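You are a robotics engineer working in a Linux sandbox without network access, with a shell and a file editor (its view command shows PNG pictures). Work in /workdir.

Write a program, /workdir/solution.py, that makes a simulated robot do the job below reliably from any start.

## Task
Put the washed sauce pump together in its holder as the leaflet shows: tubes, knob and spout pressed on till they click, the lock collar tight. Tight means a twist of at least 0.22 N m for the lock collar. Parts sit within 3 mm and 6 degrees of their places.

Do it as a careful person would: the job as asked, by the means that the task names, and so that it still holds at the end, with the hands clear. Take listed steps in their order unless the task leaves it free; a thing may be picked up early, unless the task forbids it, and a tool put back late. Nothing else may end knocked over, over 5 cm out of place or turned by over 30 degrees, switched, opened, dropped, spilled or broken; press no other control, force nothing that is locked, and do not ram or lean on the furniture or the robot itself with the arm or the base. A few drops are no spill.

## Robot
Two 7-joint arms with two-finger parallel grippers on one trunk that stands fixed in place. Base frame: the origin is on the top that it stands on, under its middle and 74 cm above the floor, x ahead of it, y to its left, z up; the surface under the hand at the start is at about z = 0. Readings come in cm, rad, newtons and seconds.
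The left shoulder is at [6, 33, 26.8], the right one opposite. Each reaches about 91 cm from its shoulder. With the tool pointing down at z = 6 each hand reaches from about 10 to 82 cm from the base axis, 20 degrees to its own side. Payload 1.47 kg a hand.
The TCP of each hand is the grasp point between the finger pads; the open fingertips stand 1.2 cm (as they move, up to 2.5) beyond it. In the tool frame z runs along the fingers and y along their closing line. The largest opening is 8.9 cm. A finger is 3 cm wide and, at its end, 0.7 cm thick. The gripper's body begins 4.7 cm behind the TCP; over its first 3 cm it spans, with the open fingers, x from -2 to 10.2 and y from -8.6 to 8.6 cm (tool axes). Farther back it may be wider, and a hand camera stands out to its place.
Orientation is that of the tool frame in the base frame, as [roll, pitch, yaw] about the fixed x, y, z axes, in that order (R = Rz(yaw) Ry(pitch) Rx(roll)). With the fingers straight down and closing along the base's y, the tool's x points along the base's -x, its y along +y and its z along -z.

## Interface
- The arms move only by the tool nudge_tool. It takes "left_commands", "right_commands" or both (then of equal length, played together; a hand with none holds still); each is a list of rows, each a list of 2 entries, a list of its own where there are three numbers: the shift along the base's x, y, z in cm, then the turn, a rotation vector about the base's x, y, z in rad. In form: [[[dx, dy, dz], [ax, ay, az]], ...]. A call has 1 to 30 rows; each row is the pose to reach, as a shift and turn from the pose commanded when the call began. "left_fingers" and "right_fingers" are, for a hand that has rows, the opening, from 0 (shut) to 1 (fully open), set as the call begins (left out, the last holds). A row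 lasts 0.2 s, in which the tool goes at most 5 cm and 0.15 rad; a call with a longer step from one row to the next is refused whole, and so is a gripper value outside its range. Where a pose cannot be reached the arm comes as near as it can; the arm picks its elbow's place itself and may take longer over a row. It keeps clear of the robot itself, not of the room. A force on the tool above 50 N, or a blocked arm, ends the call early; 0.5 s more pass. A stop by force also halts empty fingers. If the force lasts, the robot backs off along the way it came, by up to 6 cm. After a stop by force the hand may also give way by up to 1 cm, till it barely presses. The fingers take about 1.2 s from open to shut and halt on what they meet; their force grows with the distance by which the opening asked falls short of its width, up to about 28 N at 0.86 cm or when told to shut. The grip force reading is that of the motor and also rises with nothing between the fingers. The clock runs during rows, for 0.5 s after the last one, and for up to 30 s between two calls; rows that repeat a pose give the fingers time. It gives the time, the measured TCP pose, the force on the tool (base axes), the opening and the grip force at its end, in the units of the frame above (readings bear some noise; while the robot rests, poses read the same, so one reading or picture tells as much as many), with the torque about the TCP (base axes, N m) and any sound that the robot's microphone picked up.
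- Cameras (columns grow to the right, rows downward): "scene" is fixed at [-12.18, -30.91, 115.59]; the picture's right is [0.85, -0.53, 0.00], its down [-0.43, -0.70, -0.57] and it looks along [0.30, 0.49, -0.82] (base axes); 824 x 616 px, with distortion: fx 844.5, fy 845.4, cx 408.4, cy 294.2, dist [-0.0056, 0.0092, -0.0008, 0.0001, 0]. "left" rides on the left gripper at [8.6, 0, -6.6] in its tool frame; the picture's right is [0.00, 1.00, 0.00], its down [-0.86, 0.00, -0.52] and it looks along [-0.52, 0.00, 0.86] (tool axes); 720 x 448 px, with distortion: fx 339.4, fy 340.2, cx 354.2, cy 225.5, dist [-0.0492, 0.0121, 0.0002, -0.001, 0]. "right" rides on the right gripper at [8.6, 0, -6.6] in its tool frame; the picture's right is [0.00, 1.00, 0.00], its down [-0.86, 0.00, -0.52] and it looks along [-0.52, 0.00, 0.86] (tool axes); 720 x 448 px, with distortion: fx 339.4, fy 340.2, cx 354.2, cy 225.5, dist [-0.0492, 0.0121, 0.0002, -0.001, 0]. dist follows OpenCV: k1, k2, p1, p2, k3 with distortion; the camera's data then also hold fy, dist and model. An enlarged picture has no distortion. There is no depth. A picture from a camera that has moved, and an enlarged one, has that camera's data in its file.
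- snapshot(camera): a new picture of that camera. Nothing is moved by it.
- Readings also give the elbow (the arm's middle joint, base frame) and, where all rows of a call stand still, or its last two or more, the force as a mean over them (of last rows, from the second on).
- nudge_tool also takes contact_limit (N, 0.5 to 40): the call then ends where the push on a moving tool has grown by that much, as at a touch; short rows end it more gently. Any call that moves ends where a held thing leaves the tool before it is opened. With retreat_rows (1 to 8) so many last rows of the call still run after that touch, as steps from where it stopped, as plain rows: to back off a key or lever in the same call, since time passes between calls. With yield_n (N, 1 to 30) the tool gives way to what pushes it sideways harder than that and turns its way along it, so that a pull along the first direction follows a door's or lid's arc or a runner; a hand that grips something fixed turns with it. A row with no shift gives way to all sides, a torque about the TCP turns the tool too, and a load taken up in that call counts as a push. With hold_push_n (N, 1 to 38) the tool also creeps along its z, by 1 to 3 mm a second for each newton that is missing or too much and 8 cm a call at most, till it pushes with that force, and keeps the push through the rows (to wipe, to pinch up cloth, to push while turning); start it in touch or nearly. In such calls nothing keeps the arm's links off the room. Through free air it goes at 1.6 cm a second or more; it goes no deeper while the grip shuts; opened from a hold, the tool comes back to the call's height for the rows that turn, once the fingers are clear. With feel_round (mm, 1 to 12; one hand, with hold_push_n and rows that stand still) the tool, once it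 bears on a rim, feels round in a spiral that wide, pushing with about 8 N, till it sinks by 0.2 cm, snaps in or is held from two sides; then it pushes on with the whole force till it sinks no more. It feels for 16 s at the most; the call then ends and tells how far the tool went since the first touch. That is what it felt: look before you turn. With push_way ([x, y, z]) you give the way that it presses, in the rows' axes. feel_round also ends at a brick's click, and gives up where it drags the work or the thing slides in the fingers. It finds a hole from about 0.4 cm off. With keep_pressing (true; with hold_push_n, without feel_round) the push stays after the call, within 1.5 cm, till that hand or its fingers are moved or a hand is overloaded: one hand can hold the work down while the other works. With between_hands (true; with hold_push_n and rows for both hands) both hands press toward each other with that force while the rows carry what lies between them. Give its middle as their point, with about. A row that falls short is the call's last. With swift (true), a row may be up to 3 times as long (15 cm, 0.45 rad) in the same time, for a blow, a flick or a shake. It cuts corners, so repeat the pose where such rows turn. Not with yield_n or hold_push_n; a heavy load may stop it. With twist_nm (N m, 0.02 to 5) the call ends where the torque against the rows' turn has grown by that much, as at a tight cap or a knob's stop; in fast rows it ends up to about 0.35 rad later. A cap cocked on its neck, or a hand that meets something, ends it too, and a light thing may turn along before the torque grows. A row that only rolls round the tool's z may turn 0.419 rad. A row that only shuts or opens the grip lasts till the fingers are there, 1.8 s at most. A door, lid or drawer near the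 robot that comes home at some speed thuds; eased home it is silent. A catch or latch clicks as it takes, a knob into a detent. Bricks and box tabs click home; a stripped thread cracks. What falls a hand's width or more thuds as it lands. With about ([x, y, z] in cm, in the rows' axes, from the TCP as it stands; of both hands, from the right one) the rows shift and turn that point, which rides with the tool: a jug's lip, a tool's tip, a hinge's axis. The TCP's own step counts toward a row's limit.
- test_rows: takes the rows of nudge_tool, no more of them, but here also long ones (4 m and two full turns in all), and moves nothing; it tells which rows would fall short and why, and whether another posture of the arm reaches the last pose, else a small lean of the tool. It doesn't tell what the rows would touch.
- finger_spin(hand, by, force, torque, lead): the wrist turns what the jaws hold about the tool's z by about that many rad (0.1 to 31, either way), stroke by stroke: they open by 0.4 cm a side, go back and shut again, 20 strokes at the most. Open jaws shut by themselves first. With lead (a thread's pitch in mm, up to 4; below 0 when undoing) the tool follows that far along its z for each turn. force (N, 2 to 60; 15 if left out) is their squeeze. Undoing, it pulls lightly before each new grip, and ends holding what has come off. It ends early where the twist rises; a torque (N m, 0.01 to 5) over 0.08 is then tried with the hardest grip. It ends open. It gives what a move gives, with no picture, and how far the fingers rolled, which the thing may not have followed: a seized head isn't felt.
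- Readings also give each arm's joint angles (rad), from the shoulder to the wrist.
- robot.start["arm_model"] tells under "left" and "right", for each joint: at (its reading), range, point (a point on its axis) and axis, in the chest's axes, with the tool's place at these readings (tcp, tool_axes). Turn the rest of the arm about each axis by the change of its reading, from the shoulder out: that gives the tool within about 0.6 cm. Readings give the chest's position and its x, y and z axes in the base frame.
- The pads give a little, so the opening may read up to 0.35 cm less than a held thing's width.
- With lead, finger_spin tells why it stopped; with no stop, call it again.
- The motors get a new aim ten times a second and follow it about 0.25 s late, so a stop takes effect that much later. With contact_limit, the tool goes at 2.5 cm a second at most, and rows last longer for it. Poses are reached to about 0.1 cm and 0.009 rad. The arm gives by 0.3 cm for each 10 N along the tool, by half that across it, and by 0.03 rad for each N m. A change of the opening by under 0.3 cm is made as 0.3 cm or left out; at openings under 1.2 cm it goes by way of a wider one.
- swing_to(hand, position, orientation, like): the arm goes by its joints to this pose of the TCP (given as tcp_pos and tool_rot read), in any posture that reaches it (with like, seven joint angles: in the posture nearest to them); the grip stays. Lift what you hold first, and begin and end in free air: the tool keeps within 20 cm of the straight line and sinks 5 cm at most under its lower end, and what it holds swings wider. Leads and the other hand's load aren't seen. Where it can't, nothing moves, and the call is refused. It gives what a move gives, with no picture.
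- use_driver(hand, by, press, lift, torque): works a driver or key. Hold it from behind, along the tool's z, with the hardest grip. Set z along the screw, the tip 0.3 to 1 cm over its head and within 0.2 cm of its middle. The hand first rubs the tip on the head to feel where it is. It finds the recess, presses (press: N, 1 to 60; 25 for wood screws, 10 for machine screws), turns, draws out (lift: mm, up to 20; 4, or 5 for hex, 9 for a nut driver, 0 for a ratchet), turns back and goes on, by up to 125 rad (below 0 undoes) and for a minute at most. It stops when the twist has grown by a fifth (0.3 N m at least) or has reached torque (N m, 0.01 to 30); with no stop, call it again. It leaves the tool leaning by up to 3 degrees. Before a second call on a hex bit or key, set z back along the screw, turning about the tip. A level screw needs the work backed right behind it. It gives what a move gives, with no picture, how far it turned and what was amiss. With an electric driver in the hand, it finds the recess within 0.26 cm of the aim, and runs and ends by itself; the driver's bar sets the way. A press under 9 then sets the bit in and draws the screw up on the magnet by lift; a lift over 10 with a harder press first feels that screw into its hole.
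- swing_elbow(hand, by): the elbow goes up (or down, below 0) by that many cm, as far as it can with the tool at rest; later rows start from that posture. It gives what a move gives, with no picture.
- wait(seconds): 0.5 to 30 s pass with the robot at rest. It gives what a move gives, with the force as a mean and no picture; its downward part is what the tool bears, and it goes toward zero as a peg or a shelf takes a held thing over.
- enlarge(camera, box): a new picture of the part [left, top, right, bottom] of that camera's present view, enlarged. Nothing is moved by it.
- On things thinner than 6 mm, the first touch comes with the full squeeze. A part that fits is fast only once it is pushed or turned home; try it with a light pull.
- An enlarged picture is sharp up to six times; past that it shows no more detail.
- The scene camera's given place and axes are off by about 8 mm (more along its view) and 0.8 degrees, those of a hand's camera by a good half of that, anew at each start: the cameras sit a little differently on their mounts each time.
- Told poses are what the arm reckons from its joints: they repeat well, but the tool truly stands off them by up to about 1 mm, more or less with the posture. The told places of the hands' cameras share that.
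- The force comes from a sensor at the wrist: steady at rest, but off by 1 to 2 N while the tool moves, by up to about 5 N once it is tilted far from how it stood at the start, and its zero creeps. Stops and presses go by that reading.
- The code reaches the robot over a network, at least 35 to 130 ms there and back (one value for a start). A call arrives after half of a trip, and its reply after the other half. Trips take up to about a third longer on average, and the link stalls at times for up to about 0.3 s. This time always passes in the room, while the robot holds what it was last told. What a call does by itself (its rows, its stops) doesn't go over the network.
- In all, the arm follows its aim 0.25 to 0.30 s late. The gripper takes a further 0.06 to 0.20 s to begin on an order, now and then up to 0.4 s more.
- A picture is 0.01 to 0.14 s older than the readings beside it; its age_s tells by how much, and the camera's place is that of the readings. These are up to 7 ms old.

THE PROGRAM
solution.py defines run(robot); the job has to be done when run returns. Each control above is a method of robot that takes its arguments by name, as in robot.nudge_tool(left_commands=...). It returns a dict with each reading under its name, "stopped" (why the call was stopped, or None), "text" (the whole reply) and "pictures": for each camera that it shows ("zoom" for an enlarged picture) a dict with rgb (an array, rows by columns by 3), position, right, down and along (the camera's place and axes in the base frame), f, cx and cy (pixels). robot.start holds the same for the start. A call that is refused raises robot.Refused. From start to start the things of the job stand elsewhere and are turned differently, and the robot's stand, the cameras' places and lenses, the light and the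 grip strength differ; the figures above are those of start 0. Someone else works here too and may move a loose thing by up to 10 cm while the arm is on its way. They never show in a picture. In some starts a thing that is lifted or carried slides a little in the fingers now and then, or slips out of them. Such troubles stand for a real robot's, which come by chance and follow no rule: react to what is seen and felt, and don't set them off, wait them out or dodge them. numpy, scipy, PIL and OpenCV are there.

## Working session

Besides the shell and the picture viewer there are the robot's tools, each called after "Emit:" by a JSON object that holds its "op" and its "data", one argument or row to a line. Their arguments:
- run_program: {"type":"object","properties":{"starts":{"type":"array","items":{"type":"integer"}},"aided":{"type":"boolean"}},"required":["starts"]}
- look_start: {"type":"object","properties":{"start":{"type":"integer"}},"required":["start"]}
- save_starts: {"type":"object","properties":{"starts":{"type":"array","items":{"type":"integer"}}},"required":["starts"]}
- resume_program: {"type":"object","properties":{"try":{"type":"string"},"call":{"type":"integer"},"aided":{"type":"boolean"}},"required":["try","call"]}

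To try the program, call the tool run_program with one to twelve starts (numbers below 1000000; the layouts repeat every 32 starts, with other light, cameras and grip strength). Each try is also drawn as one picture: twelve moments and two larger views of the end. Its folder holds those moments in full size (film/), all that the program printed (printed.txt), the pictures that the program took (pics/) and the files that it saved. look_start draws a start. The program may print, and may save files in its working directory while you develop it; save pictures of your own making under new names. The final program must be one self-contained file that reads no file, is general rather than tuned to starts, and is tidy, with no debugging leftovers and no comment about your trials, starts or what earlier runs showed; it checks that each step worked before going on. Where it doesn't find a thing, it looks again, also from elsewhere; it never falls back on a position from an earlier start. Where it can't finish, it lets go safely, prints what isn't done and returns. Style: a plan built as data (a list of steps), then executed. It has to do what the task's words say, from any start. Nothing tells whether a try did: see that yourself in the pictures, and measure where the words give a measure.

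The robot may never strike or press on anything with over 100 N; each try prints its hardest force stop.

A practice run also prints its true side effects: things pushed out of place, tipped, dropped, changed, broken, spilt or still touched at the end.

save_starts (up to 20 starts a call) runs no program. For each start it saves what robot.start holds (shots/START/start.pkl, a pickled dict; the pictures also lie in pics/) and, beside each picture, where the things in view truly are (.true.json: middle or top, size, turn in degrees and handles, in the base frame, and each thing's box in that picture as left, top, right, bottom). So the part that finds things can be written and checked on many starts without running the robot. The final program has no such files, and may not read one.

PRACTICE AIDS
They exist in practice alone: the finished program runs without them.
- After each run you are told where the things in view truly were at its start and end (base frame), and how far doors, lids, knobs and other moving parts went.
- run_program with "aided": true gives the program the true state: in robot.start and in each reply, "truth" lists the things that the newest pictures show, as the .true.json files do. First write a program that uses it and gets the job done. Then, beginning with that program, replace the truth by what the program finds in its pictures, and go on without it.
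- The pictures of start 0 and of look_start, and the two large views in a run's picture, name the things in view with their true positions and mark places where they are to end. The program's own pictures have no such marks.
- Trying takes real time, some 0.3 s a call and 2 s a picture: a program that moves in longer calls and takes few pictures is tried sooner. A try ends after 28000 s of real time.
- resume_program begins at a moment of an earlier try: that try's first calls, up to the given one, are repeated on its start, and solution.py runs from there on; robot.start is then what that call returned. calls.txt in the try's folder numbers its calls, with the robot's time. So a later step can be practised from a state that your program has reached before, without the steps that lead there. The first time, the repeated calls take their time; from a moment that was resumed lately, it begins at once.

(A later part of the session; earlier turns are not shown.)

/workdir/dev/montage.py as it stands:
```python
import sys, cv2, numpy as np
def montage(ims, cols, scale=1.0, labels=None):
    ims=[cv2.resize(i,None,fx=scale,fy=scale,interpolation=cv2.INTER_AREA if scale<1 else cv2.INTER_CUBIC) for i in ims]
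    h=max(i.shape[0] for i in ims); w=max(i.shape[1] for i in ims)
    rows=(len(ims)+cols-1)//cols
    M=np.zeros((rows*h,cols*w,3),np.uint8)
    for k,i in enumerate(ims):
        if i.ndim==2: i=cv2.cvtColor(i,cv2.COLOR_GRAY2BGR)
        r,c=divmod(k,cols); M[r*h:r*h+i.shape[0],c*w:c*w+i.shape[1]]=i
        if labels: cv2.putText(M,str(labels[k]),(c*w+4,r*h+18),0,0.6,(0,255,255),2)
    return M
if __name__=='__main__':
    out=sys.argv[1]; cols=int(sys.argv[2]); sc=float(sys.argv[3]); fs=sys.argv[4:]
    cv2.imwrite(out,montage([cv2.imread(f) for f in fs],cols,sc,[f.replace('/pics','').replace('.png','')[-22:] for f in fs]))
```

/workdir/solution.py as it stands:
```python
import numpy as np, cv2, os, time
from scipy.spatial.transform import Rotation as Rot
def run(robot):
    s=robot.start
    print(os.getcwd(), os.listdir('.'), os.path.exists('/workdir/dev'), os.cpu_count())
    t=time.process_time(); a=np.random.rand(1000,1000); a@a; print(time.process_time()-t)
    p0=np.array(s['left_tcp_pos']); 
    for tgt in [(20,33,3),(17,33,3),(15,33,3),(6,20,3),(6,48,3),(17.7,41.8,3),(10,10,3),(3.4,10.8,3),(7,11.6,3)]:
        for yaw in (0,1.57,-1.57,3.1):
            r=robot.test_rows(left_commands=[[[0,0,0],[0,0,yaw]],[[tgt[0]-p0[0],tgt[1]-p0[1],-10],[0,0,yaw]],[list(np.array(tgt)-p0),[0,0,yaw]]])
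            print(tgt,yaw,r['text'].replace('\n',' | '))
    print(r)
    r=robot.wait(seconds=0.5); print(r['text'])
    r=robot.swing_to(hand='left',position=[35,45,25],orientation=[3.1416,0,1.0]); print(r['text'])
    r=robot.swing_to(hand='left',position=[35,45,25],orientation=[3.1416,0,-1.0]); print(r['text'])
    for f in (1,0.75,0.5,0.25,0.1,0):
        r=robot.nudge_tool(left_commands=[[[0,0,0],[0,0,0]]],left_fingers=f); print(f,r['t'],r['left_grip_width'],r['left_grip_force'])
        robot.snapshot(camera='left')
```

View /workdir/dev/m0.png

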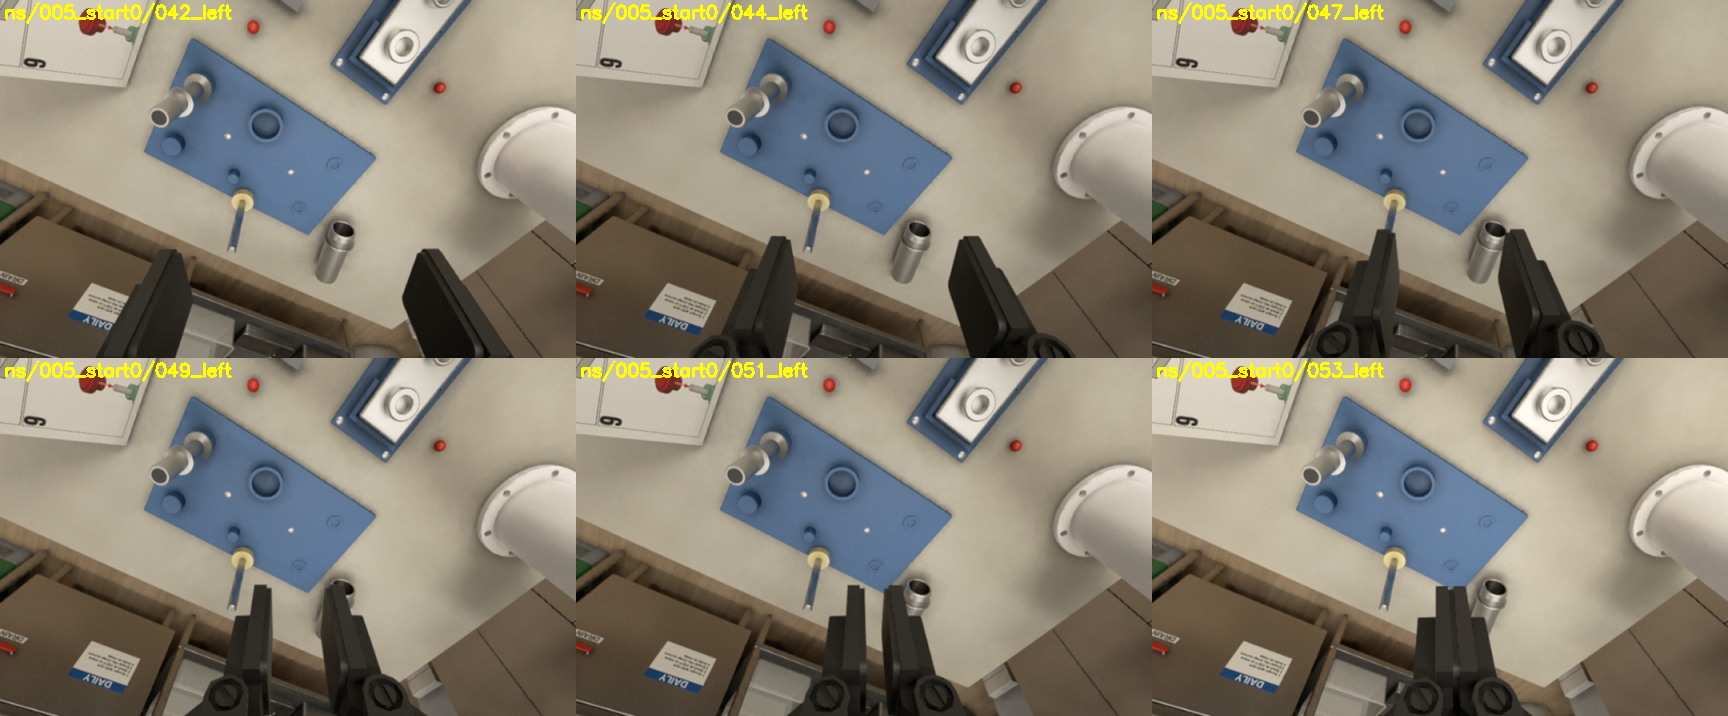

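```bash
mkdir -p /workdir/dev && cd /workdir && cat > dev/base0.py <<'EOF'
import numpy as np, cv2, pickle, time
from scipy.spatial.transform import Rotation as Rot
np.set_printoptions(precision=3,suppress=True,linewidth=160)
def unit(v): v=np.asarray(v,float); return v/np.linalg.norm(v,axis=-1,keepdims=True)
def rotv(v): return Rot.from_rotvec(v).as_matrix()
def pose(R,p):
    T=np.eye(4); T[:3,:3]=R; T[:3,3]=p; return T
def down(yaw):
    c,s=np.cos(yaw),np.sin(yaw)
    return np.array([[c,s,0],[s,-c,0],[0,0,-1.]])
CAM=pose(np.array([[0,1,0],[-0.857,0,-0.515],[-0.515,0,0.857]]).T,[8.6,0,-6.6])
def look(target,dist,az,el):
    """tool pose with camera at azimuth az (seen from the target), elevation el; camera on top side"""
    d=np.array([np.cos(az)*np.cos(el),np.sin(az)*np.cos(el),np.sin(el)])
    z=-d; x=np.array([np.sin(az),-np.cos(az),0]); y=np.cross(z,x)
    T=pose(np.array([x,y,z]).T,np.array(target)+dist*d)@np.linalg.inv(CAM)
    T[:3,:3]=Rot.from_matrix(T[:3,:3]).as_matrix(); return T
class Kin:
    def __init__(s,m,chest):
        s.at=np.array(m['at']); s.lo,s.hi=np.array(m['range']).T
        s.pt=np.array(m['point'])+chest; s.ax=unit(m['axis'])
        s.T0=pose(Rot.from_matrix(np.array(m['tool_axes']).T).as_matrix(),np.array(m['tcp'])+chest)
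        s.K=np.array([np.cross(np.eye(3),a) for a in s.ax]); s.K2=s.K@s.K
    def fk(s,q):
        q=np.atleast_2d(q); d=q-s.at; n=len(q)
        R=np.tile(np.eye(3),(n,1,1)); t=np.zeros((n,3)); P=[];A=[]
        for j in range(7):
            p=R@s.pt[j]+t; P.append(p); A.append(R@s.ax[j])
            R=R@(np.eye(3)+np.sin(d[:,j,None,None])*s.K[j]+(1-np.cos(d[:,j,None,None]))*s.K2[j])
            t=p-R@s.pt[j]
        return R@s.T0[:3,:3],R@s.T0[:3,3]+t,np.stack(P,1),np.stack(A,1)
    def ik(s,T,q,it=40,margin=0.08):
        q=np.array(np.atleast_2d(q),float); T=np.broadcast_to(T,(len(q),4,4))
        for k in range(it):
            R,p,P,A=s.fk(q)
            e=np.concatenate([(T[:,:3,3]-p)/30,Rot.from_matrix(T[:,:3,:3]@R.transpose(0,2,1)).as_rotvec()],1)
            J=np.concatenate([np.cross(A,p[:,None]-P)/30,A],2).transpose(0,2,1)
            dq=(J.transpose(0,2,1)@np.linalg.solve(J@J.transpose(0,2,1)+1e-3*np.eye(6),e[...,None]))[...,0]
            dq*=np.minimum(1,0.6/(np.abs(dq).max(1,keepdims=True)+1e-9))
            q=np.clip(q+dq,s.lo+margin,s.hi-margin)
        return q,np.linalg.norm(e,axis=1)<3e-3
class Bot:
    def __init__(s,robot):
        s.r=robot; s.s=dict(robot.start); s.pics=[]; s.verbose=True
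        if 'arm_model' not in s.s: s.s['arm_model']=pickle.load(open('/workdir/shots/0/start.pkl','rb'))['arm_model']
        s.kin={h:Kin(s.s['arm_model'][h],np.array([0,0,26.8])) for h in ('left','right')}
    def call(s,name,**k):
        r=getattr(s.r,name)(**k); s.s.update(r); return r
    def T(s,h): return pose(Rot.from_euler('xyz',s.s[h+'_tool_rot']).as_matrix(),s.s[h+'_tcp_pos'])
    def q(s,h): return np.array(s.s[h+'_joint angles'])
    def rows(s,h,Ts,step=4,T0=None):
        T0=s.T(h) if T0 is None else T0; rows=[]; A=T0
        for B in Ts:
            rv=Rot.from_matrix(B[:3,:3]@A[:3,:3].T).as_rotvec(); dp=B[:3,3]-A[:3,3]
            n=int(max(1,np.ceil(np.linalg.norm(dp)/step),np.ceil(np.linalg.norm(rv)/0.13)))
            for k in range(1,n+1):
                rows.append([list(A[:3,3]+dp*k/n-T0[:3,3]),list(Rot.from_matrix(rotv(rv*k/n)@A[:3,:3]@T0[:3,:3].T).as_rotvec())])
            A=B
        return rows
    def move(s,h,*Ts,w=None,step=4,**k):
        a={h+'_commands':s.rows(h,Ts,step)}
        if w is not None: a[h+'_fingers']=float(np.clip(w/8.9,0,1))
        r=s.call('nudge_tool',**a,**k); s.show(h,r); return r
    def shift(s,h,d,n=1,w=None,rv=(0,0,0),hold=0,**k):
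        a={h+'_commands':[[list(np.array(d,float)*min(i,n)/n),list(np.array(rv,float)*min(i,n)/n)] for i in range(1,n+1+hold)]}
        if w is not None: a[h+'_fingers']=float(np.clip(w/8.9,0,1))
        r=s.call('nudge_tool',**a,**k); s.show(h,r); return r
    def grip(s,h,w): return s.shift(h,(0,0,0),w=w)
    def show(s,h,r):
        if s.verbose:
            known=('stopped','text','t','truth','pictures','chest position','chest axes')
            extra={k:v for k,v in r.items() if k not in known and not k.startswith(('left_','right_')) and 'joints allow' not in k}
            print(f"t{r['t']} {h} p{r[h+'_tcp_pos']} r{r[h+'_tool_rot']} F{r[h+'_force']} M{r[h+'_wrist_torque']} w{r[h+'_grip_width']} g{r[h+'_grip_force']}",r['stopped'] or '',extra or '')
    def swing(s,h,T):
        k=s.kin[h]; rng=np.random.default_rng(0)
        q,ok=k.ik(T,np.vstack([s.q(h),rng.uniform(k.lo,k.hi,(150,7))]))
        P=k.fk(q)[2]
        cost=0.3*np.abs(q-s.q(h)).sum(1)-P[:,3,2]/10+3*np.maximum(0,0.5-np.minimum(q-k.lo,k.hi-q)).sum(1)
        for i in [i for i in np.argsort(cost) if ok[i]][:4]:
            try:
                r=s.call('swing_to',hand=h,position=list(T[:3,3]),orientation=list(Rot.from_matrix(T[:3,:3]).as_euler('xyz')),like=list(q[i]))
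                s.show(h,r); return True
            except s.r.Refused as e: print('refused',e)
        return False
    def snap(s,h,tag=''):
        p=s.call('snapshot',camera=h)['pictures'][h]; s.pics.append(dict(p,hand=h,tag=tag,T=s.T(h) if h!='scene' else None)); s.last=p; return p
    def zoom(s,h,X,size,tag=''):
        C=s.T(h)@CAM; c=C[:3,:3].T@(np.array(X)-C[:3,3]); p=s.r.start['pictures'].get(h) or s.last
        u=p['f']*c[:2]/c[2]+[p['cx'],p['cy']]; hh=p['f']*size/c[2]/2; hw=hh*1.6
        box=[int(max(0,u[0]-hw)),int(max(0,u[1]-hh)),int(min(719,u[0]+hw)),int(min(447,u[1]+hh))]
        p=s.call('enlarge',camera=h,box=box)['pictures']['zoom']; s.pics.append(dict(p,hand=h,tag=tag,T=s.T(h))); return p
    def dump(s): pickle.dump(s.pics,open('pics.pkl','wb'))
EOF
cat > dev/e1.py <<'EOF'
def run(robot):
    b=Bot(robot); h='left'
    b.move('right',pose(down(np.pi),(35,-25,32)))
    # calibration spin over the holder
    c=(36,38,24)
    b.swing(h,pose(down(np.pi),c))
    for k in range(7):
        b.move(h,pose(down(np.pi+k*0.7),c)); b.call('wait',seconds=0.5); print(b.q(h))
        b.snap(h,'spin')
    for p,yaw,tilt in [((42,30,32),np.pi,0),((42,45,32),np.pi,-0.3),((44,20,32),np.pi,0.3),((36,50,20),np.pi+1,0)]:
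        b.swing(h,pose(rotv([0,tilt,0])@down(yaw),np.array(p)+[0,0,5])); b.move(h,pose(rotv([0,tilt,0])@down(yaw),p)); b.call('wait',seconds=0.5); b.snap(h,'cal')
    V=[('foot',(30,31.5,3),24,90,50,9),('foot',(30,31.5,3),24,-90,50,9),('foot',(30,31.5,3),24,-90,88,11),('foot',(30,31.5,3),26,-70,40,9),
       ('tube',(44.5,47.5,6.8),32,130,40,14),('plunger',(33.8,58.1,5.8),30,-30+180,40,12),('barrel',(18.1,58.8,2.1),24,0,88,11),('barrel',(18.1,58.8,2.1),24,-20,55,11),
       ('spring',(45.6,34.1,2.3),24,-110,42,7),('collar',(43.2,18.9,0.9),22,-120,42,6.5),('knob',(28.8,15.5,1.5),24,-80,40,6.5),('spout',(48,4,1.6),24,100,42,8),('spout',(48,4,1.6),24,180,88,8),
       ('cover',(28.1,3.6,0.4),24,180,88,9),('ring',(22.5,17.2,0.6),22,-60,42,6.5),('mast',(0,0,6),40,10,45,30),('rack',(36,53,0.8),36,180,88,24),('rest',(43,31.5,1),26,180,88,12)]
    for tag,X,dist,az,el,size in V:
        T=look(X,dist,np.radians(az),np.radians(el)); U=T.copy(); U[2,3]=max(T[2,3],27)
        print(tag,T[:3,3])
        if not b.swing(h,U): continue
        b.move(h,T,contact_limit=5); b.call('wait',seconds=0.5)
        b.snap(h,tag); b.zoom(h,X,size,tag+'z'); b.move(h,U)
    b.dump()
EOF
cat dev/base0.py dev/e1.py > solution.py
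```

```text
(no output)
```

Emit:
{"op": "run_program", "data": {
  "starts": [0]
}}

```text
start 0: the program ran to its end; ended at 208 s after 147 calls; force stops 0; side effects: none; picture: runs/006_start0/film.png
truly, at the start (base frame, cm): valve ball middle [22.4, 33.7, 0.7], turned 94.0 degrees; valve ball middle [42.6, 39.8, 0.7], turned 24.0 degrees; return spring middle [45.6, 34.1, 2.3], turned 35.0 degrees; plunger middle [33.8, 58.1, 5.8], turned 161.0 degrees; pump cover middle [28.1, 3.6, 0.4], turned -93.0 degrees; portion ring middle [9.1, 11.2, 0.6], turned 72.0 degrees; portion ring middle [22.5, 17.2, 0.6], turned -104.0 degrees; outlet tube middle [44.5, 47.5, 6.8], turned -90.0 degrees; lock collar middle [43.2, 18.9, 0.9], turned -96.0 degrees; red knob middle [28.8, 15.5, 1.5], turned -171.0 degrees; swivel spout middle [45.6, 3.6, 1.6], turned 8.0 degrees; brass rinse nozzle middle [40.0, -11.5, 1.8], turned -90.0 degrees; grey wash jet middle [35.0, -11.5, 1.8], turned -90.0 degrees; grey wash jet middle [45.0, -11.5, 1.8], turned -90.0 degrees; brass rinse nozzle middle [30.0, -11.5, 1.8], turned -90.0 degrees; valve foot middle [30.0, 31.5, 2.3], turned -90.0 degrees
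truly, at the end (base frame, cm): valve ball middle [22.4, 33.7, 0.7], turned 94.0 degrees; valve ball middle [42.6, 39.8, 0.7], turned 24.0 degrees; return spring middle [45.6, 34.1, 2.3], turned 35.0 degrees; plunger middle [33.8, 58.1, 5.8], turned 161.0 degrees; pump cover middle [28.1, 3.6, 0.4], turned -93.0 degrees; portion ring middle [9.1, 11.2, 0.6], turned 72.0 degrees; portion ring middle [22.5, 17.2, 0.6], turned -104.0 degrees; pump barrel middle [18.1, 58.8, 2.1], turned 114.0 degrees; outlet tube middle [44.5, 47.5, 6.8], turned -90.0 degrees; lock collar middle [43.2, 18.9, 0.9], turned -96.0 degrees; red knob middle [28.8, 15.5, 1.5], turned -171.0 degrees; swivel spout middle [45.6, 3.6, 1.6], turned 8.0 degrees; sauce pump leaflet middle [61.4, 31.5, 13.3], turned -90.0 degrees; valve foot middle [30.0, 31.5, 2.3], turned -90.0 degrees; blue drive jet middle [35.0, -16.5, 1.8], turned -90.0 degrees; grey wash jet middle [30.0, -16.5, 1.8], turned -90.0 degrees
 
spout [46.666 11.563 13.861]
t144.5 left p[46.72, 11.57, 27.02] r[-3.138, 0.297, 1.746] F[0.1, 0.3, 0.3] M[-0.03, 0.02, -0.01] w8.88 g0.0  
t150.3 left p[46.61, 11.62, 13.8] r[-3.138, 0.297, 1.744] F[0.2, 0.4, -0.1] M[-0.07, 0.02, -0.01] w8.88 g0.0  
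t152.9 left p[46.65, 11.58, 27.06] r[3.133, 0.297, 1.745] F[0.4, 0.5, 0.4] M[-0.06, 0.05, -0.02] w8.88 g0.1  
spout [51.485  4.    15.642]
t158.8 left p[51.52, 4.01, 27.0] r[3.141, -0.504, -3.14] F[0.3, 0.5, -0.2] M[-0.08, 0.05, 0.04] w8.88 g0.0  
t163.9 left p[51.46, 4.04, 15.61] r[3.14, -0.504, -3.14] F[0.2, 0.3, 0.1] M[-0.05, 0.02, 0.03] w8.88 g0.0  
t166.3 left p[51.46, 4.03, 27.03] r[-3.136, -0.508, 3.134] F[0.3, 0.3, -0.1] M[-0.05, 0.04, 0.03] w8.88 g0.1  
cover [31.585  3.6   14.442]
t168.2 left p[31.6, 3.61, 27.0] r[-3.138, -0.506, 3.14] F[0.9, 0.1, 0.2] M[-0.03, 0.11, 0.02] w8.88 g0.1  
t173.9 left p[31.56, 3.62, 14.39] r[-3.14, -0.508, 3.138] F[0.8, 0.5, 0.3] M[-0.08, 0.07, 0.04] w8.88 g0.0  
t176.4 left p[31.54, 3.58, 26.98] r[3.133, -0.501, -3.136] F[0.5, 0.2, -0.5] M[-0.04, 0.09, 0.02] w8.88 g0.0  
ring [25.597 11.836 11.522]
t179.7 left p[25.61, 11.9, 27.0] r[-3.142, 0.3, -1.044] F[0.5, 0.1, -0.2] M[-0.01, 0.07, 0.02] w8.88 g0.0  
t186.4 left p[25.59, 11.83, 11.54] r[-3.14, 0.295, -1.045] F[0.4, 0.1, -0.1] M[-0.02, 0.05, 0.02] w8.88 g0.0  
t189.0 left p[25.56, 11.8, 26.98] r[3.141, 0.291, -1.056] F[0.7, 0.4, -0.1] M[-0.06, 0.09, 0.04] w8.88 g0.1  
mast [18.063  3.185 29.96 ]
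t191.2 left p[18.06, 3.19, 29.93] r[3.141, 0.244, 0.18] F[0.7, 0.3, 0.1] M[-0.04, 0.09, 0.01] w8.88 g0.1  
t192.0 left p[18.06, 3.18, 29.98] r[-3.141, 0.246, 0.168] F[0.5, 0.2, 0.2] M[-0.02, 0.07, 0.01] w8.88 g0.0  
t194.0 left p[18.09, 3.21, 29.92] r[-3.141, 0.246, 0.178] F[0.5, 0.3, 0.3] M[-0.05, 0.06, 0.01] w8.88 g0.1  
rack [39.066 53.    26.834]
t196.8 left p[39.04, 53.05, 27.05] r[-3.14, -0.508, -3.14] F[0.7, 0.3, -0.1] M[-0.05, 0.09, 0.02] w8.88 g0.0  
t197.6 left p[39.11, 52.98, 26.78] r[3.136, -0.504, -3.138] F[0.4, 0.0, 0.2] M[0.0, 0.04, 0.01] w8.88 g0.0  
t199.6 left p[39.05, 53.0, 26.96] r[-3.138, -0.51, 3.138] F[0.5, 0.3, 0.0] M[-0.05, 0.06, 0.03] w8.88 g0.0  
rest [46.415 31.5   17.04 ]
t200.9 left p[46.48, 31.4, 26.94] r[3.136, -0.503, -3.14] F[0.3, 0.1, 0.1] M[-0.03, 0.02, 0.02] w8.88 g0.0  
t205.4 left p[46.33, 31.58, 17.1] r[-3.14, -0.508, 3.14] F[0.7, 0.1, 0.0] M[-0.03, 0.08, 0.02] w8.88 g0.0  
t207.8 left p[46.45, 31.49, 27.01] r[-3.135, -0.504, 3.138] F[0.5, 0.1, -0.1] M[-0.03, 0.05, 0.02] w8.88 g0.2
```

```bash
cd /workdir; R=$(ls -d runs/* | tail -1); echo $R; cut -c1-200 $R/printed.txt | head -34; grep -c refused $R/printed.txt; python3 - <<EOF
import pickle,cv2,sys
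sys.path.insert(0,'dev')
from montage import montage
P=pickle.load(open('$R/pics.pkl','rb'))
Z=[(i,p) for i,p in enumerate(P) if p['tag'].endswith('z')]
for k in range(0,len(Z),9):
    cv2.imwrite(f'dev/m{k//9}.png',montage([p['rgb'][::-1,::-1,::-1].copy() for i,p in Z[k:k+9]],3,0.9,[f"{i} {p['tag']}" for i,p in Z[k:k+9]]))
EOF
```

```text
runs/006_start0
t2.3 right p[34.93, -25.0, 31.98] r[3.142, 0.0, 3.14] F[-0.1, 0.0, 0.0] M[0.0, -0.02, 0.01] w8.88 g0.1  
t3.7 left p[36.01, 37.98, 23.96] r[3.14, -0.002, 3.14] F[-0.2, -0.1, -0.2] M[0.01, -0.03, 0.0] w8.88 g0.1  
t4.5 left p[36.0, 38.03, 24.08] r[3.141, -0.002, 3.14] F[0.0, 0.0, -0.2] M[0.0, -0.01, -0.01] w8.88 g0.1  
[-0.857 -0.709  0.565  2.517  0.374  1.274  2.618]
t7.4 left p[35.97, 37.99, 23.91] r[-3.14, 0.003, -2.435] F[0.4, 0.1, 0.1] M[-0.01, 0.05, -0.01] w8.88 g0.1  
[-1.243 -0.946  0.813  2.494  0.639  1.436  3.061]
t10.4 left p[36.02, 38.01, 24.01] r[-3.138, 0.003, -1.745] F[-0.1, -0.2, 0.0] M[0.03, -0.01, 0.01] w8.88 g0.0  
[-2.26  -1.962  0.641  2.351  1.147  2.489  3.061]
t12.3 left p[35.99, 37.97, 24.11] r[-3.14, 0.002, -1.679] F[0.2, 0.1, -0.3] M[-0.01, 0.03, 0.0] w8.88 g0.0  {'left hand out of reach, approached as far as the arm can': 'row 1 (row 1: joint 2, 7 at it
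[-2.368 -2.021  0.564  2.335  1.159  2.59   3.061]
t14.2 left p[35.92, 38.07, 24.29] r[-3.141, -0.004, -1.667] F[0.3, 0.3, 0.0] M[-0.04, 0.04, 0.0] w8.88 g0.1  {'left hand out of reach, approached as far as the arm can': 'row 1 (row 1: joint 2, 7 at i
[-2.374 -2.014  0.564  2.33   1.154  2.588  3.067]
t16.1 left p[35.89, 38.14, 24.26] r[-3.141, -0.004, -1.658] F[0.0, 0.1, 0.0] M[-0.01, 0.0, 0.0] w8.88 g0.0  {'left hand out of reach, approached as far as the arm can': 'row 1 (row 1: joint 2, 7 at it
[-2.388 -2.021  0.555  2.328  1.152  2.601  3.065]
t18.0 left p[35.8, 38.18, 24.35] r[-3.141, -0.004, -1.658] F[0.0, 0.2, -0.1] M[-0.02, -0.01, 0.0] w8.88 g0.1  {'left hand out of reach, approached as far as the arm can': 'row 1 (row 1: joint 2, 7 at 
[-2.388 -2.018  0.555  2.328  1.148  2.599  3.061]
t21.2 left p[42.04, 29.98, 36.96] r[-3.141, -0.004, 3.138] F[0.2, 0.0, -0.2] M[0.0, 0.03, 0.0] w8.88 g0.1  
t22.2 left p[41.98, 30.01, 32.04] r[-3.142, -0.002, 3.142] F[0.2, -0.2, 0.1] M[0.02, 0.01, 0.0] w8.88 g0.2  
t24.5 left p[41.95, 45.08, 36.96] r[-3.136, 0.296, 3.138] F[0.1, 0.2, -0.6] M[-0.01, -0.01, -0.01] w8.88 g0.1  
t25.5 left p[42.05, 44.94, 32.01] r[3.137, 0.304, 3.141] F[0.2, -0.2, 0.0] M[0.04, 0.03, 0.01] w8.88 g0.0  
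t28.4 left p[44.03, 19.96, 37.0] r[3.14, -0.3, 3.138] F[-0.2, 0.1, -0.3] M[-0.01, -0.02, 0.0] w8.88 g0.1  
t29.4 left p[43.94, 20.05, 31.96] r[-3.14, -0.303, -3.138] F[0.1, -0.2, -0.1] M[0.02, 0.01, -0.01] w8.88 g0.1  
t32.1 left p[35.99, 50.04, 24.96] r[-3.14, -0.007, -2.138] F[0.1, 0.3, 0.3] M[-0.02, 0.0, 0.0] w8.88 g0.1  
t33.0 left p[35.92, 49.98, 19.98] r[3.138, 0.005, -2.142] F[0.0, -0.3, 0.0] M[0.04, 0.0, 0.0] w8.88 g0.0  
foot [30.    37.399 16.21 ]
t37.1 left p[29.96, 37.43, 26.98] r[3.14, 0.161, 1.567] F[0.2, -0.1, -0.3] M[0.01, 0.02, 0.0] w8.88 g0.0  
t42.0 left p[30.02, 37.37, 16.23] r[-3.14, 0.148, 1.571] F[0.2, 0.2, 0.2] M[-0.02, 0.02, 0.0] w8.88 g0.1  
t44.3 left p[29.98, 37.4, 27.06] r[3.136, 0.159, 1.571] F[0.3, 0.1, -0.1] M[-0.02, 0.04, -0.02] w8.88 g0.0  
foot [30.    25.601 16.21 ]
t47.6 left p[30.06, 25.59, 26.98] r[3.142, 0.154, -1.572] F[0.2, 0.2, -0.2] M[-0.02, 0.03, 0.0] w8.88 g0.0  
t52.5 left p[29.92, 25.65, 16.27] r[-3.141, 0.154, -1.569] F[0.1, -0.1, -0.1] M[0.02, 0.01, -0.01] w8.88 g0.0  
t54.9 left p[29.97, 25.57, 26.97] r[-3.138, 0.163, -1.571] F[0.2, -0.3, -0.3] M[0.06, 0.01, -0.01] w8.88 g0.1  
foot [30.    34.985 17.042]
t56.6 left p[30.02, 35.01, 27.0] r[3.138, -0.504, -1.571] F[0.4, -0.1, 0.0] M[0.01, 0.05, -0.04] w8.88 g0.1  
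0
```

View /workdir/dev/m0.png

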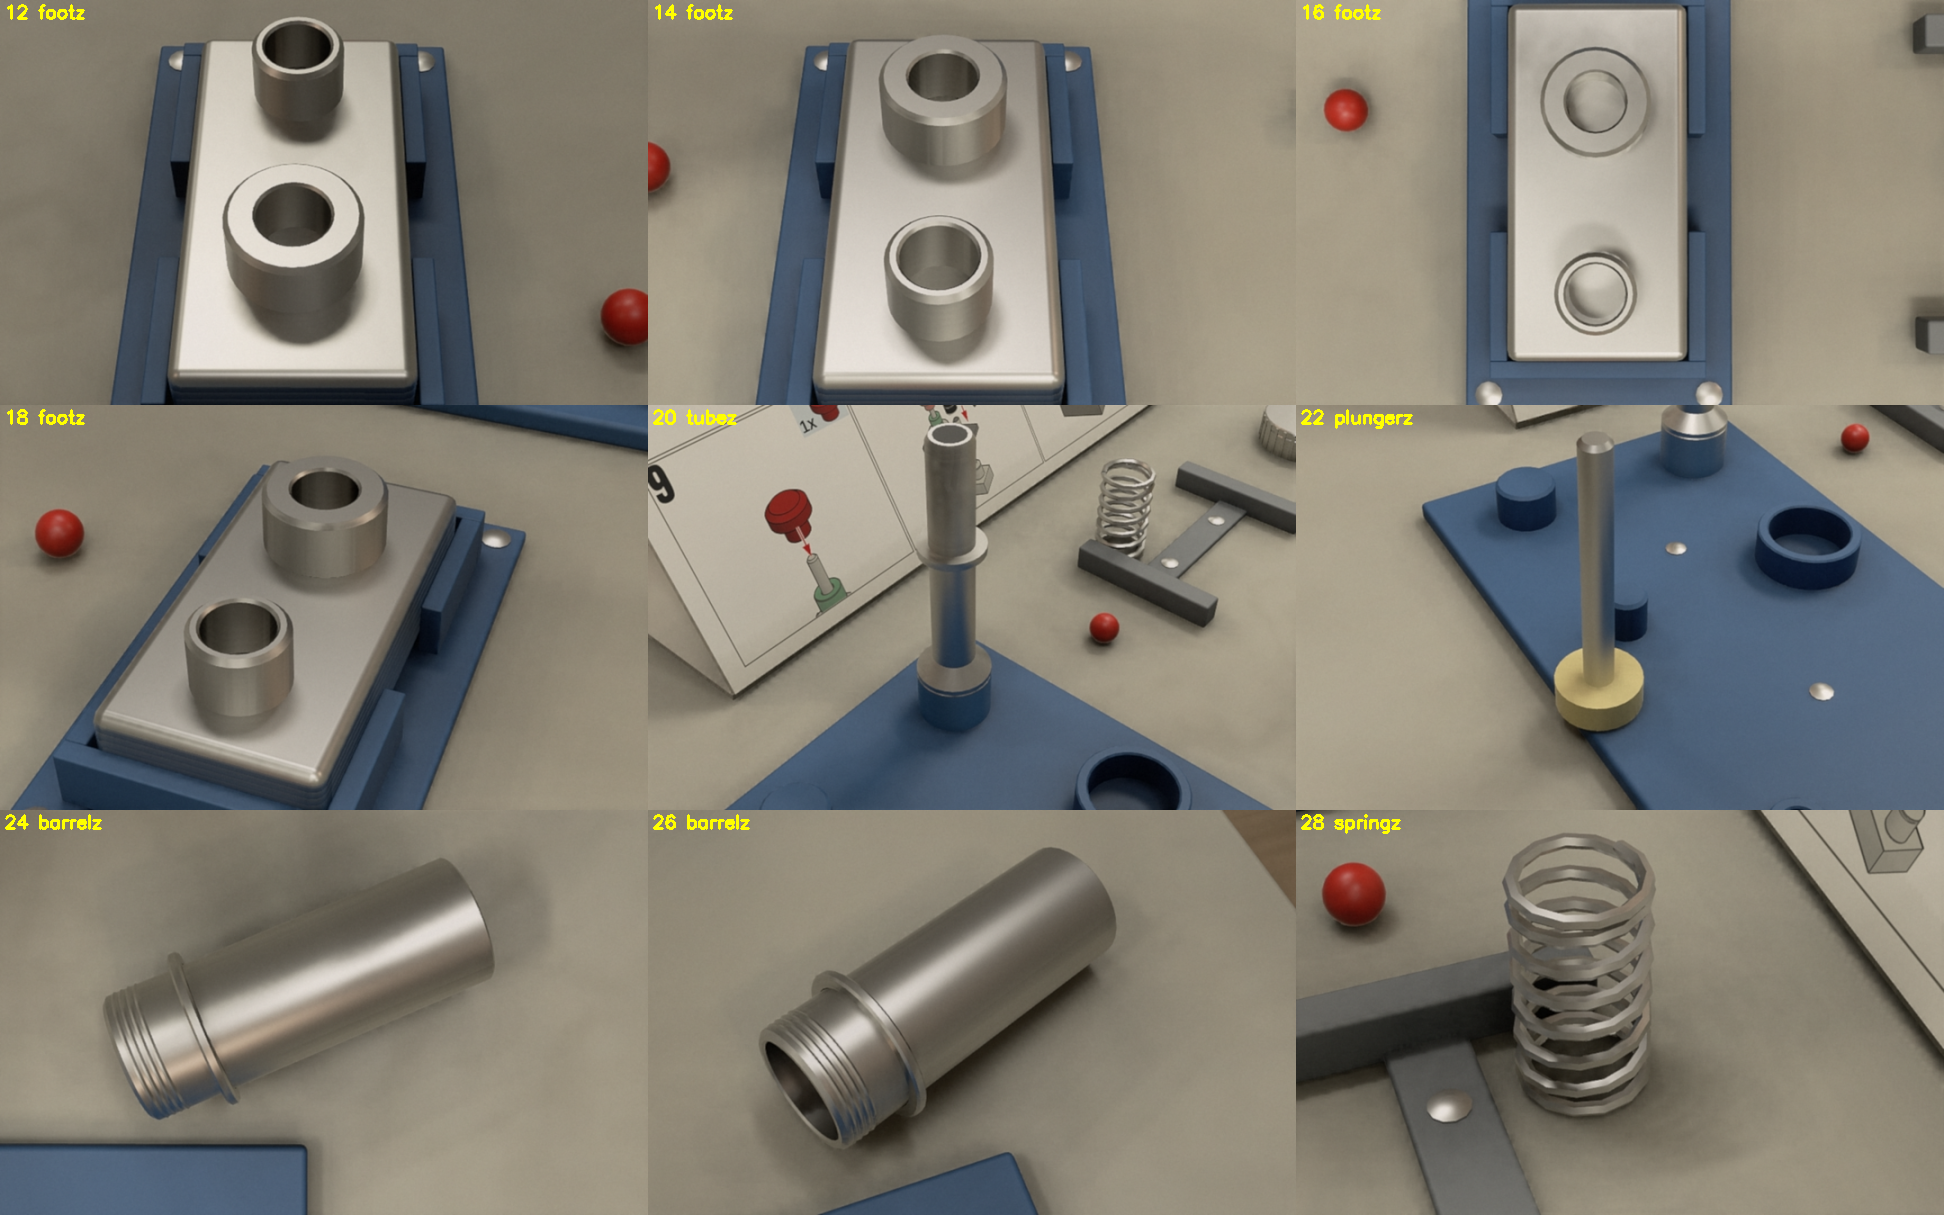

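View /workdir/dev/m1.png

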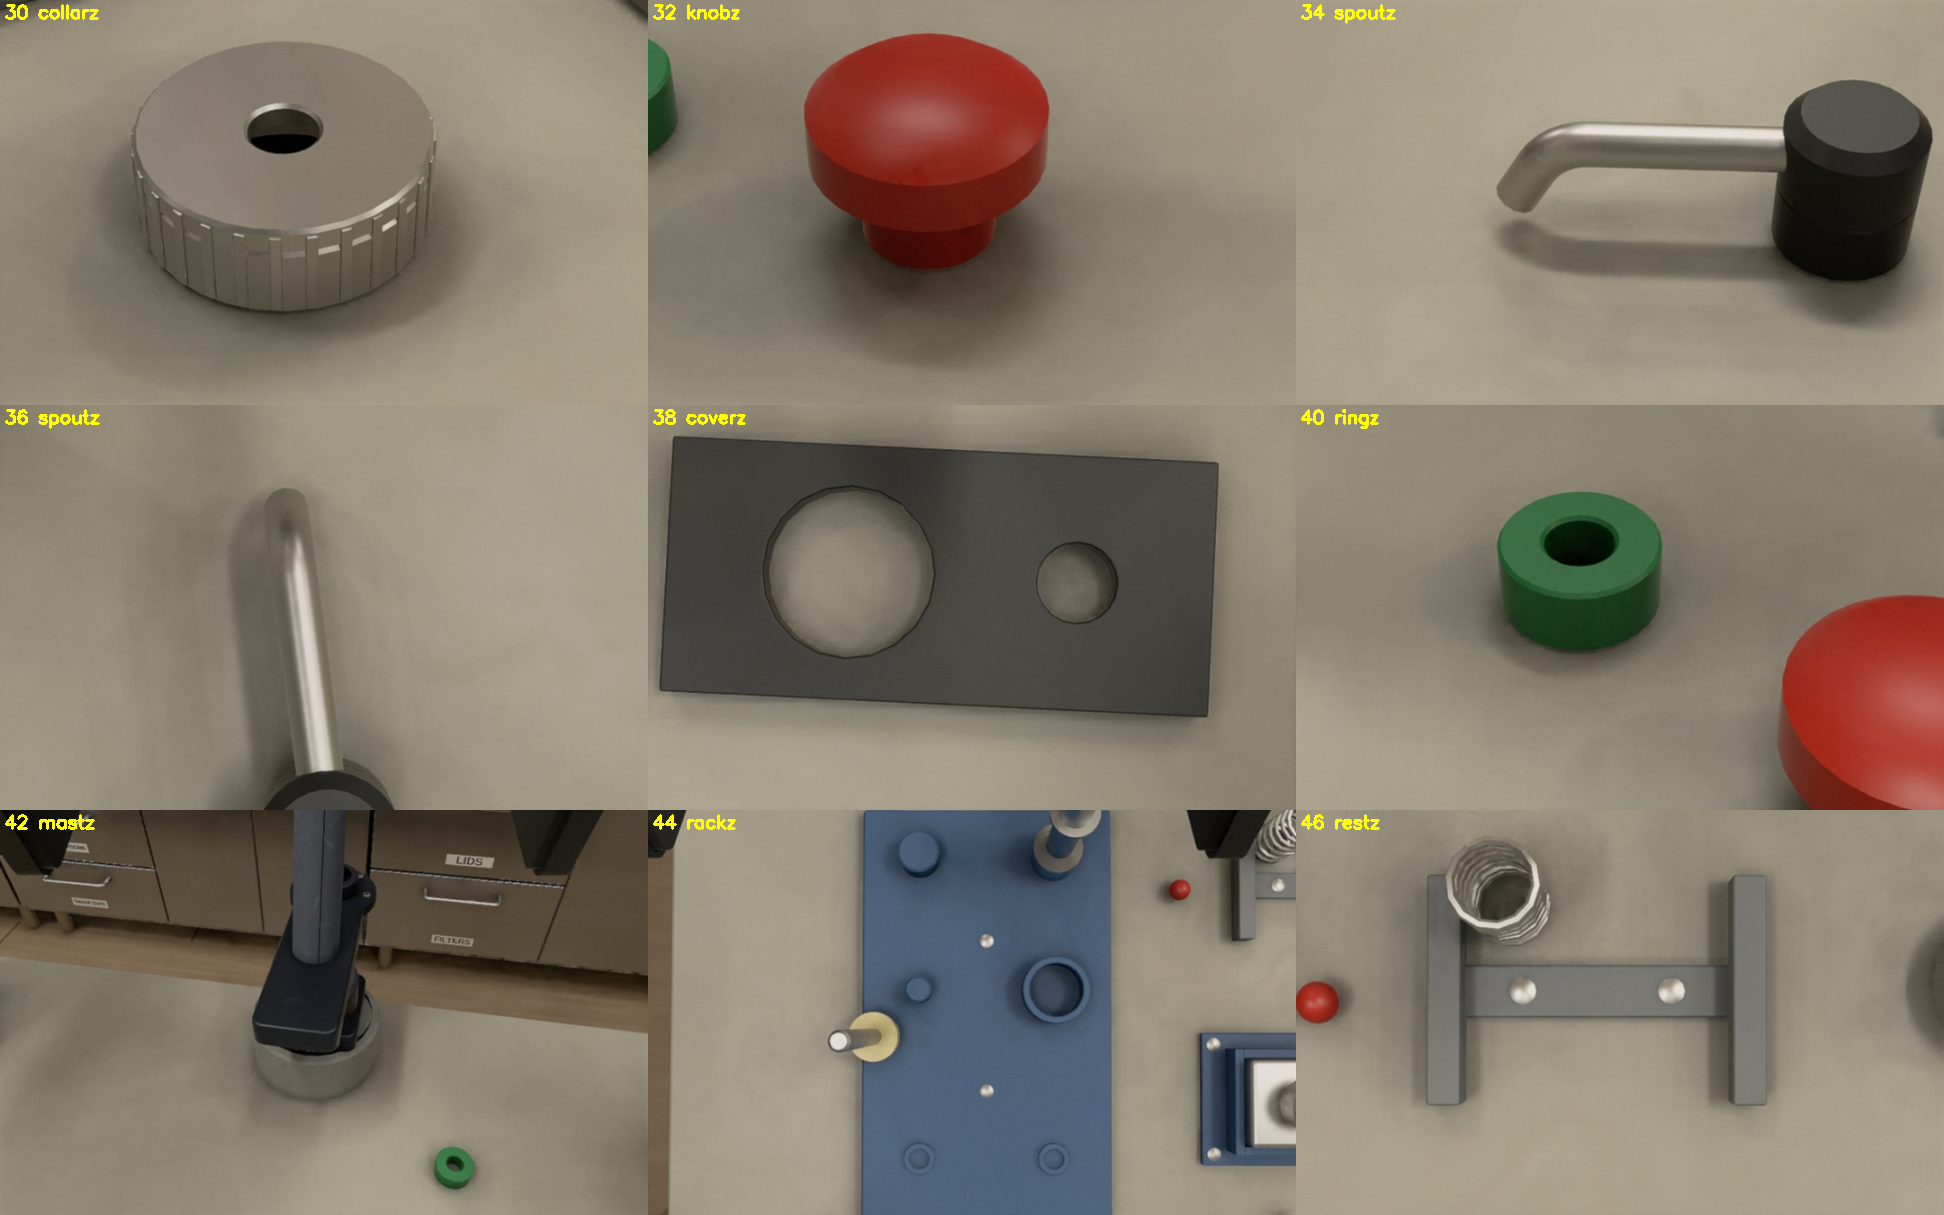

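```bash
cd /workdir; cat > dev/ba0.py <<'EOF'
import pickle,cv2,sys,numpy as np
from scipy.spatial.transform import Rotation as Rot
from scipy.optimize import least_squares
np.set_printoptions(precision=4,suppress=True,linewidth=160)
P=pickle.load(open('runs/006_start0/pics.pkl','rb'))
def camT(p):
    T=np.eye(4); T[:3,:3]=Rot.from_matrix(np.array([p['right'],p['down'],p['along']]).T).as_matrix(); T[:3,3]=p['position']; return T
def K(p): return np.array([[p['f'],0,p['cx']],[0,p.get('fy',p['f']),p['cy']],[0,0,1]])
for p in P[:12:3]:
    M=np.linalg.inv(p['T'])@camT(p); print(M[:3,3],Rot.from_matrix(M[:3,:3]).as_euler('xyz',degrees=True))
V=[p for p in P if not p['tag'].endswith('z')]
sift=cv2.SIFT_create(1500,contrastThreshold=0.02)
F=[]
for p in V:
    k,d=sift.detectAndCompute(cv2.cvtColor(p['rgb'],cv2.COLOR_RGB2GRAY),None)
    u=cv2.undistortPoints(np.array([x.pt for x in k])[:,None],K(p),np.array(p['dist']))[:,0]
    F.append((np.c_[u,np.ones(len(u))],d))
bf=cv2.BFMatcher()
M=[]
for i in range(len(V)):
  for j in range(i):
    if np.linalg.norm(V[i]['position']-V[j]['position'])<3: continue
    m=[a for a,b in bf.knnMatch(F[i][1],F[j][1],k=2) if a.distance<0.7*b.distance]
    for a in m: M.append((i,j,*F[i][0][a.queryIdx],*F[j][0][a.trainIdx]))
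M=np.array(M); I=M[:,0].astype(int); J=M[:,1].astype(int); A=M[:,2:5]; B=M[:,5:8]
Ts=np.array([camT(p) for p in V])
def res(x,keep=slice(None),full=False):
    D=np.eye(4); D[:3,:3]=Rot.from_rotvec(x[:3]).as_matrix(); D[:3,3]=x[3:6]
    T=Ts@D
    if len(x)>8:
        T[:,:3,3]+=x[8:].reshape(-1,6)[:,:3]; T[:,:3,:3]=Rot.from_rotvec(x[8:].reshape(-1,6)[:,3:]).as_matrix()@T[:,:3,:3]
    s=np.array([1+x[6],1+x[7],1])
    a=np.einsum('nij,nj->ni',T[I[keep],:3,:3],A[keep]*s); b=np.einsum('nij,nj->ni',T[J[keep],:3,:3],B[keep]*s)
    a/=np.linalg.norm(a,axis=1,keepdims=True); b/=np.linalg.norm(b,axis=1,keepdims=True)
    t=T[J[keep],:3,3]-T[I[keep],:3,3]; n=np.cross(a,b); nn=np.linalg.norm(n,axis=1)
    la=np.einsum('ni,ni->n',np.cross(t,b),n)/nn**2; lb=np.einsum('ni,ni->n',np.cross(t,a),n)/nn**2
    r=np.einsum('ni,ni->n',t,n)/nn/np.hypot(la,lb)*340
    if full: return r,la,lb,T[I[keep],:3,3]+a*la[:,None]
    return r
x=np.zeros(8); r,la,lb,X=res(x,full=True)
keep=(abs(r)<8)&(la>15)&(lb>15)&(la<70)&(lb<70); print(len(M),keep.sum(),np.median(abs(r[keep])))
for w in (1e5,1):
    o=least_squares(lambda x:np.r_[res(x,keep),x[6:8]*w],x,loss='cauchy',f_scale=0.4); print(o.x,np.degrees(o.x[:3]),np.median(abs(o.fun)))
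x=np.r_[o.x,np.zeros(6*len(V))]
for w in (1,1e5):
    o=least_squares(lambda x:np.r_[res(x,keep),x[6:8]*w,(x[8:].reshape(-1,6)/[.1,.1,.1,.002,.002,.002]*0.3).ravel()],x,loss='cauchy',f_scale=0.4,max_nfev=15); print(o.x[:8],np.degrees(o.x[:3]),np.median(abs(o.fun[:keep.sum()])))
E=o.x[8:].reshape(-1,6); print(E.std(0))
for p,e in zip(V,E): print(p['tag'],e)
pickle.dump(o.x,open('dev/ba0.pkl','wb'))
EOF
time python3 dev/ba0.py
```

```text
[ 8.7632 -0.01   -6.5725] [-31.0832  -0.0115  89.8346]
[ 8.6486  0.1565 -6.5703] [-31.1104   0.1183  89.8857]
[ 8.6414  0.1363 -6.5856] [-31.1332   0.1692  89.8531]
[ 8.7618 -0.0145 -6.5399] [-31.0657   0.0119  89.9318]
19674 8966 2.331187666260741
[ 0.0129  0.0005  0.0002 -0.6487 -0.3214  0.2613  0.     -0.0007] [0.7369 0.0268 0.0097] 0.22127640654657965
[ 0.0135  0.0002  0.0002 -0.6373 -0.3043  0.3525  0.003   0.0021] [0.7761 0.0135 0.0111] 0.21456330465846885
[ 0.0159  0.0012 -0.0022 -0.6095 -0.1916  0.2645 -0.0001 -0.0005] [ 0.9111  0.0709 -0.1252] 0.16615658600073646
[ 0.016   0.0014 -0.0024 -0.61   -0.185   0.2569  0.     -0.0001] [ 0.9162  0.0783 -0.1401] 0.16590958827955077
[0.0602 0.0608 0.0701 0.0013 0.0029 0.0179]
spin [-0.0849 -0.0106 -0.0633  0.     -0.002   0.0006]
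spin [-0.0421  0.0166 -0.0273  0.     -0.001  -0.0011]
spin [ 0.0452  0.0269 -0.0351  0.0004  0.0014  0.0003]
spin [ 0.0714  0.038   0.0288 -0.      0.0021  0.0007]
spin [ 0.0342  0.0583 -0.0096 -0.0003  0.0015 -0.0007]
spin [-0.0069  0.0474 -0.0203 -0.0002  0.0006 -0.0006]
spin [-0.0148  0.0744 -0.0186 -0.0005 -0.0002 -0.0012]
cal [-0.0068  0.0388 -0.0216 -0.0001  0.      0.0008]
cal [ 0.0951 -0.0006  0.0809  0.0005  0.0047  0.0006]
cal [0.1138 0.0134 0.0119 0.0001 0.0013 0.0009]
cal [-0.1074 -0.0275 -0.0895  0.0007 -0.0026  0.0004]
foot [ 0.0241 -0.0126  0.0965  0.0005  0.005   0.0008]
foot [ 0.0002  0.0423 -0.0124 -0.0002 -0.0012 -0.0013]
foot [-0.0143 -0.016   0.0388  0.0002 -0.0009 -0.0002]
foot [-0.0203  0.0613  0.0048 -0.0004 -0.0006 -0.0017]
tube [-0.0957  0.0153  0.0117 -0.0016  0.0008  0.0012]
plunger [-0.1268 -0.0168 -0.0301 -0.0014 -0.0017  0.0001]
barrel [ 0.0032 -0.119  -0.0739 -0.0009  0.0008  0.0002]
barrel [-0.0496 -0.1139 -0.1757 -0.0034  0.0127 -0.0981]
spring [-0.0043  0.0635 -0.0209 -0.0001 -0.0006 -0.001 ]
collar [ 0.0072  0.0401 -0.006   0.0007 -0.0021 -0.0017]
knob [ 0.0485 -0.027   0.0581 -0.0011  0.     -0.0012]
spout [ 0.1125  0.1088 -0.153  -0.0044 -0.0018 -0.0056]
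spout [ 0.0684 -0.1088  0.0767  0.0009 -0.0005  0.0007]
cover [-0.0257 -0.1176  0.1302  0.0011 -0.0003 -0.0014]
ring [ 0.0195  0.0454  0.0772 -0.002  -0.0004 -0.0021]
mast [ 0.0334 -0.0285  0.0068  0.0003  0.0003 -0.0007]
rack [-0.0405 -0.1032  0.1234  0.0023  0.0024  0.0015]
rest [-0.0372  0.0073  0.0085  0.0008  0.0012  0.0015]
real	0m21.779s
user	0m29.290s
sys	0m0.842s
```

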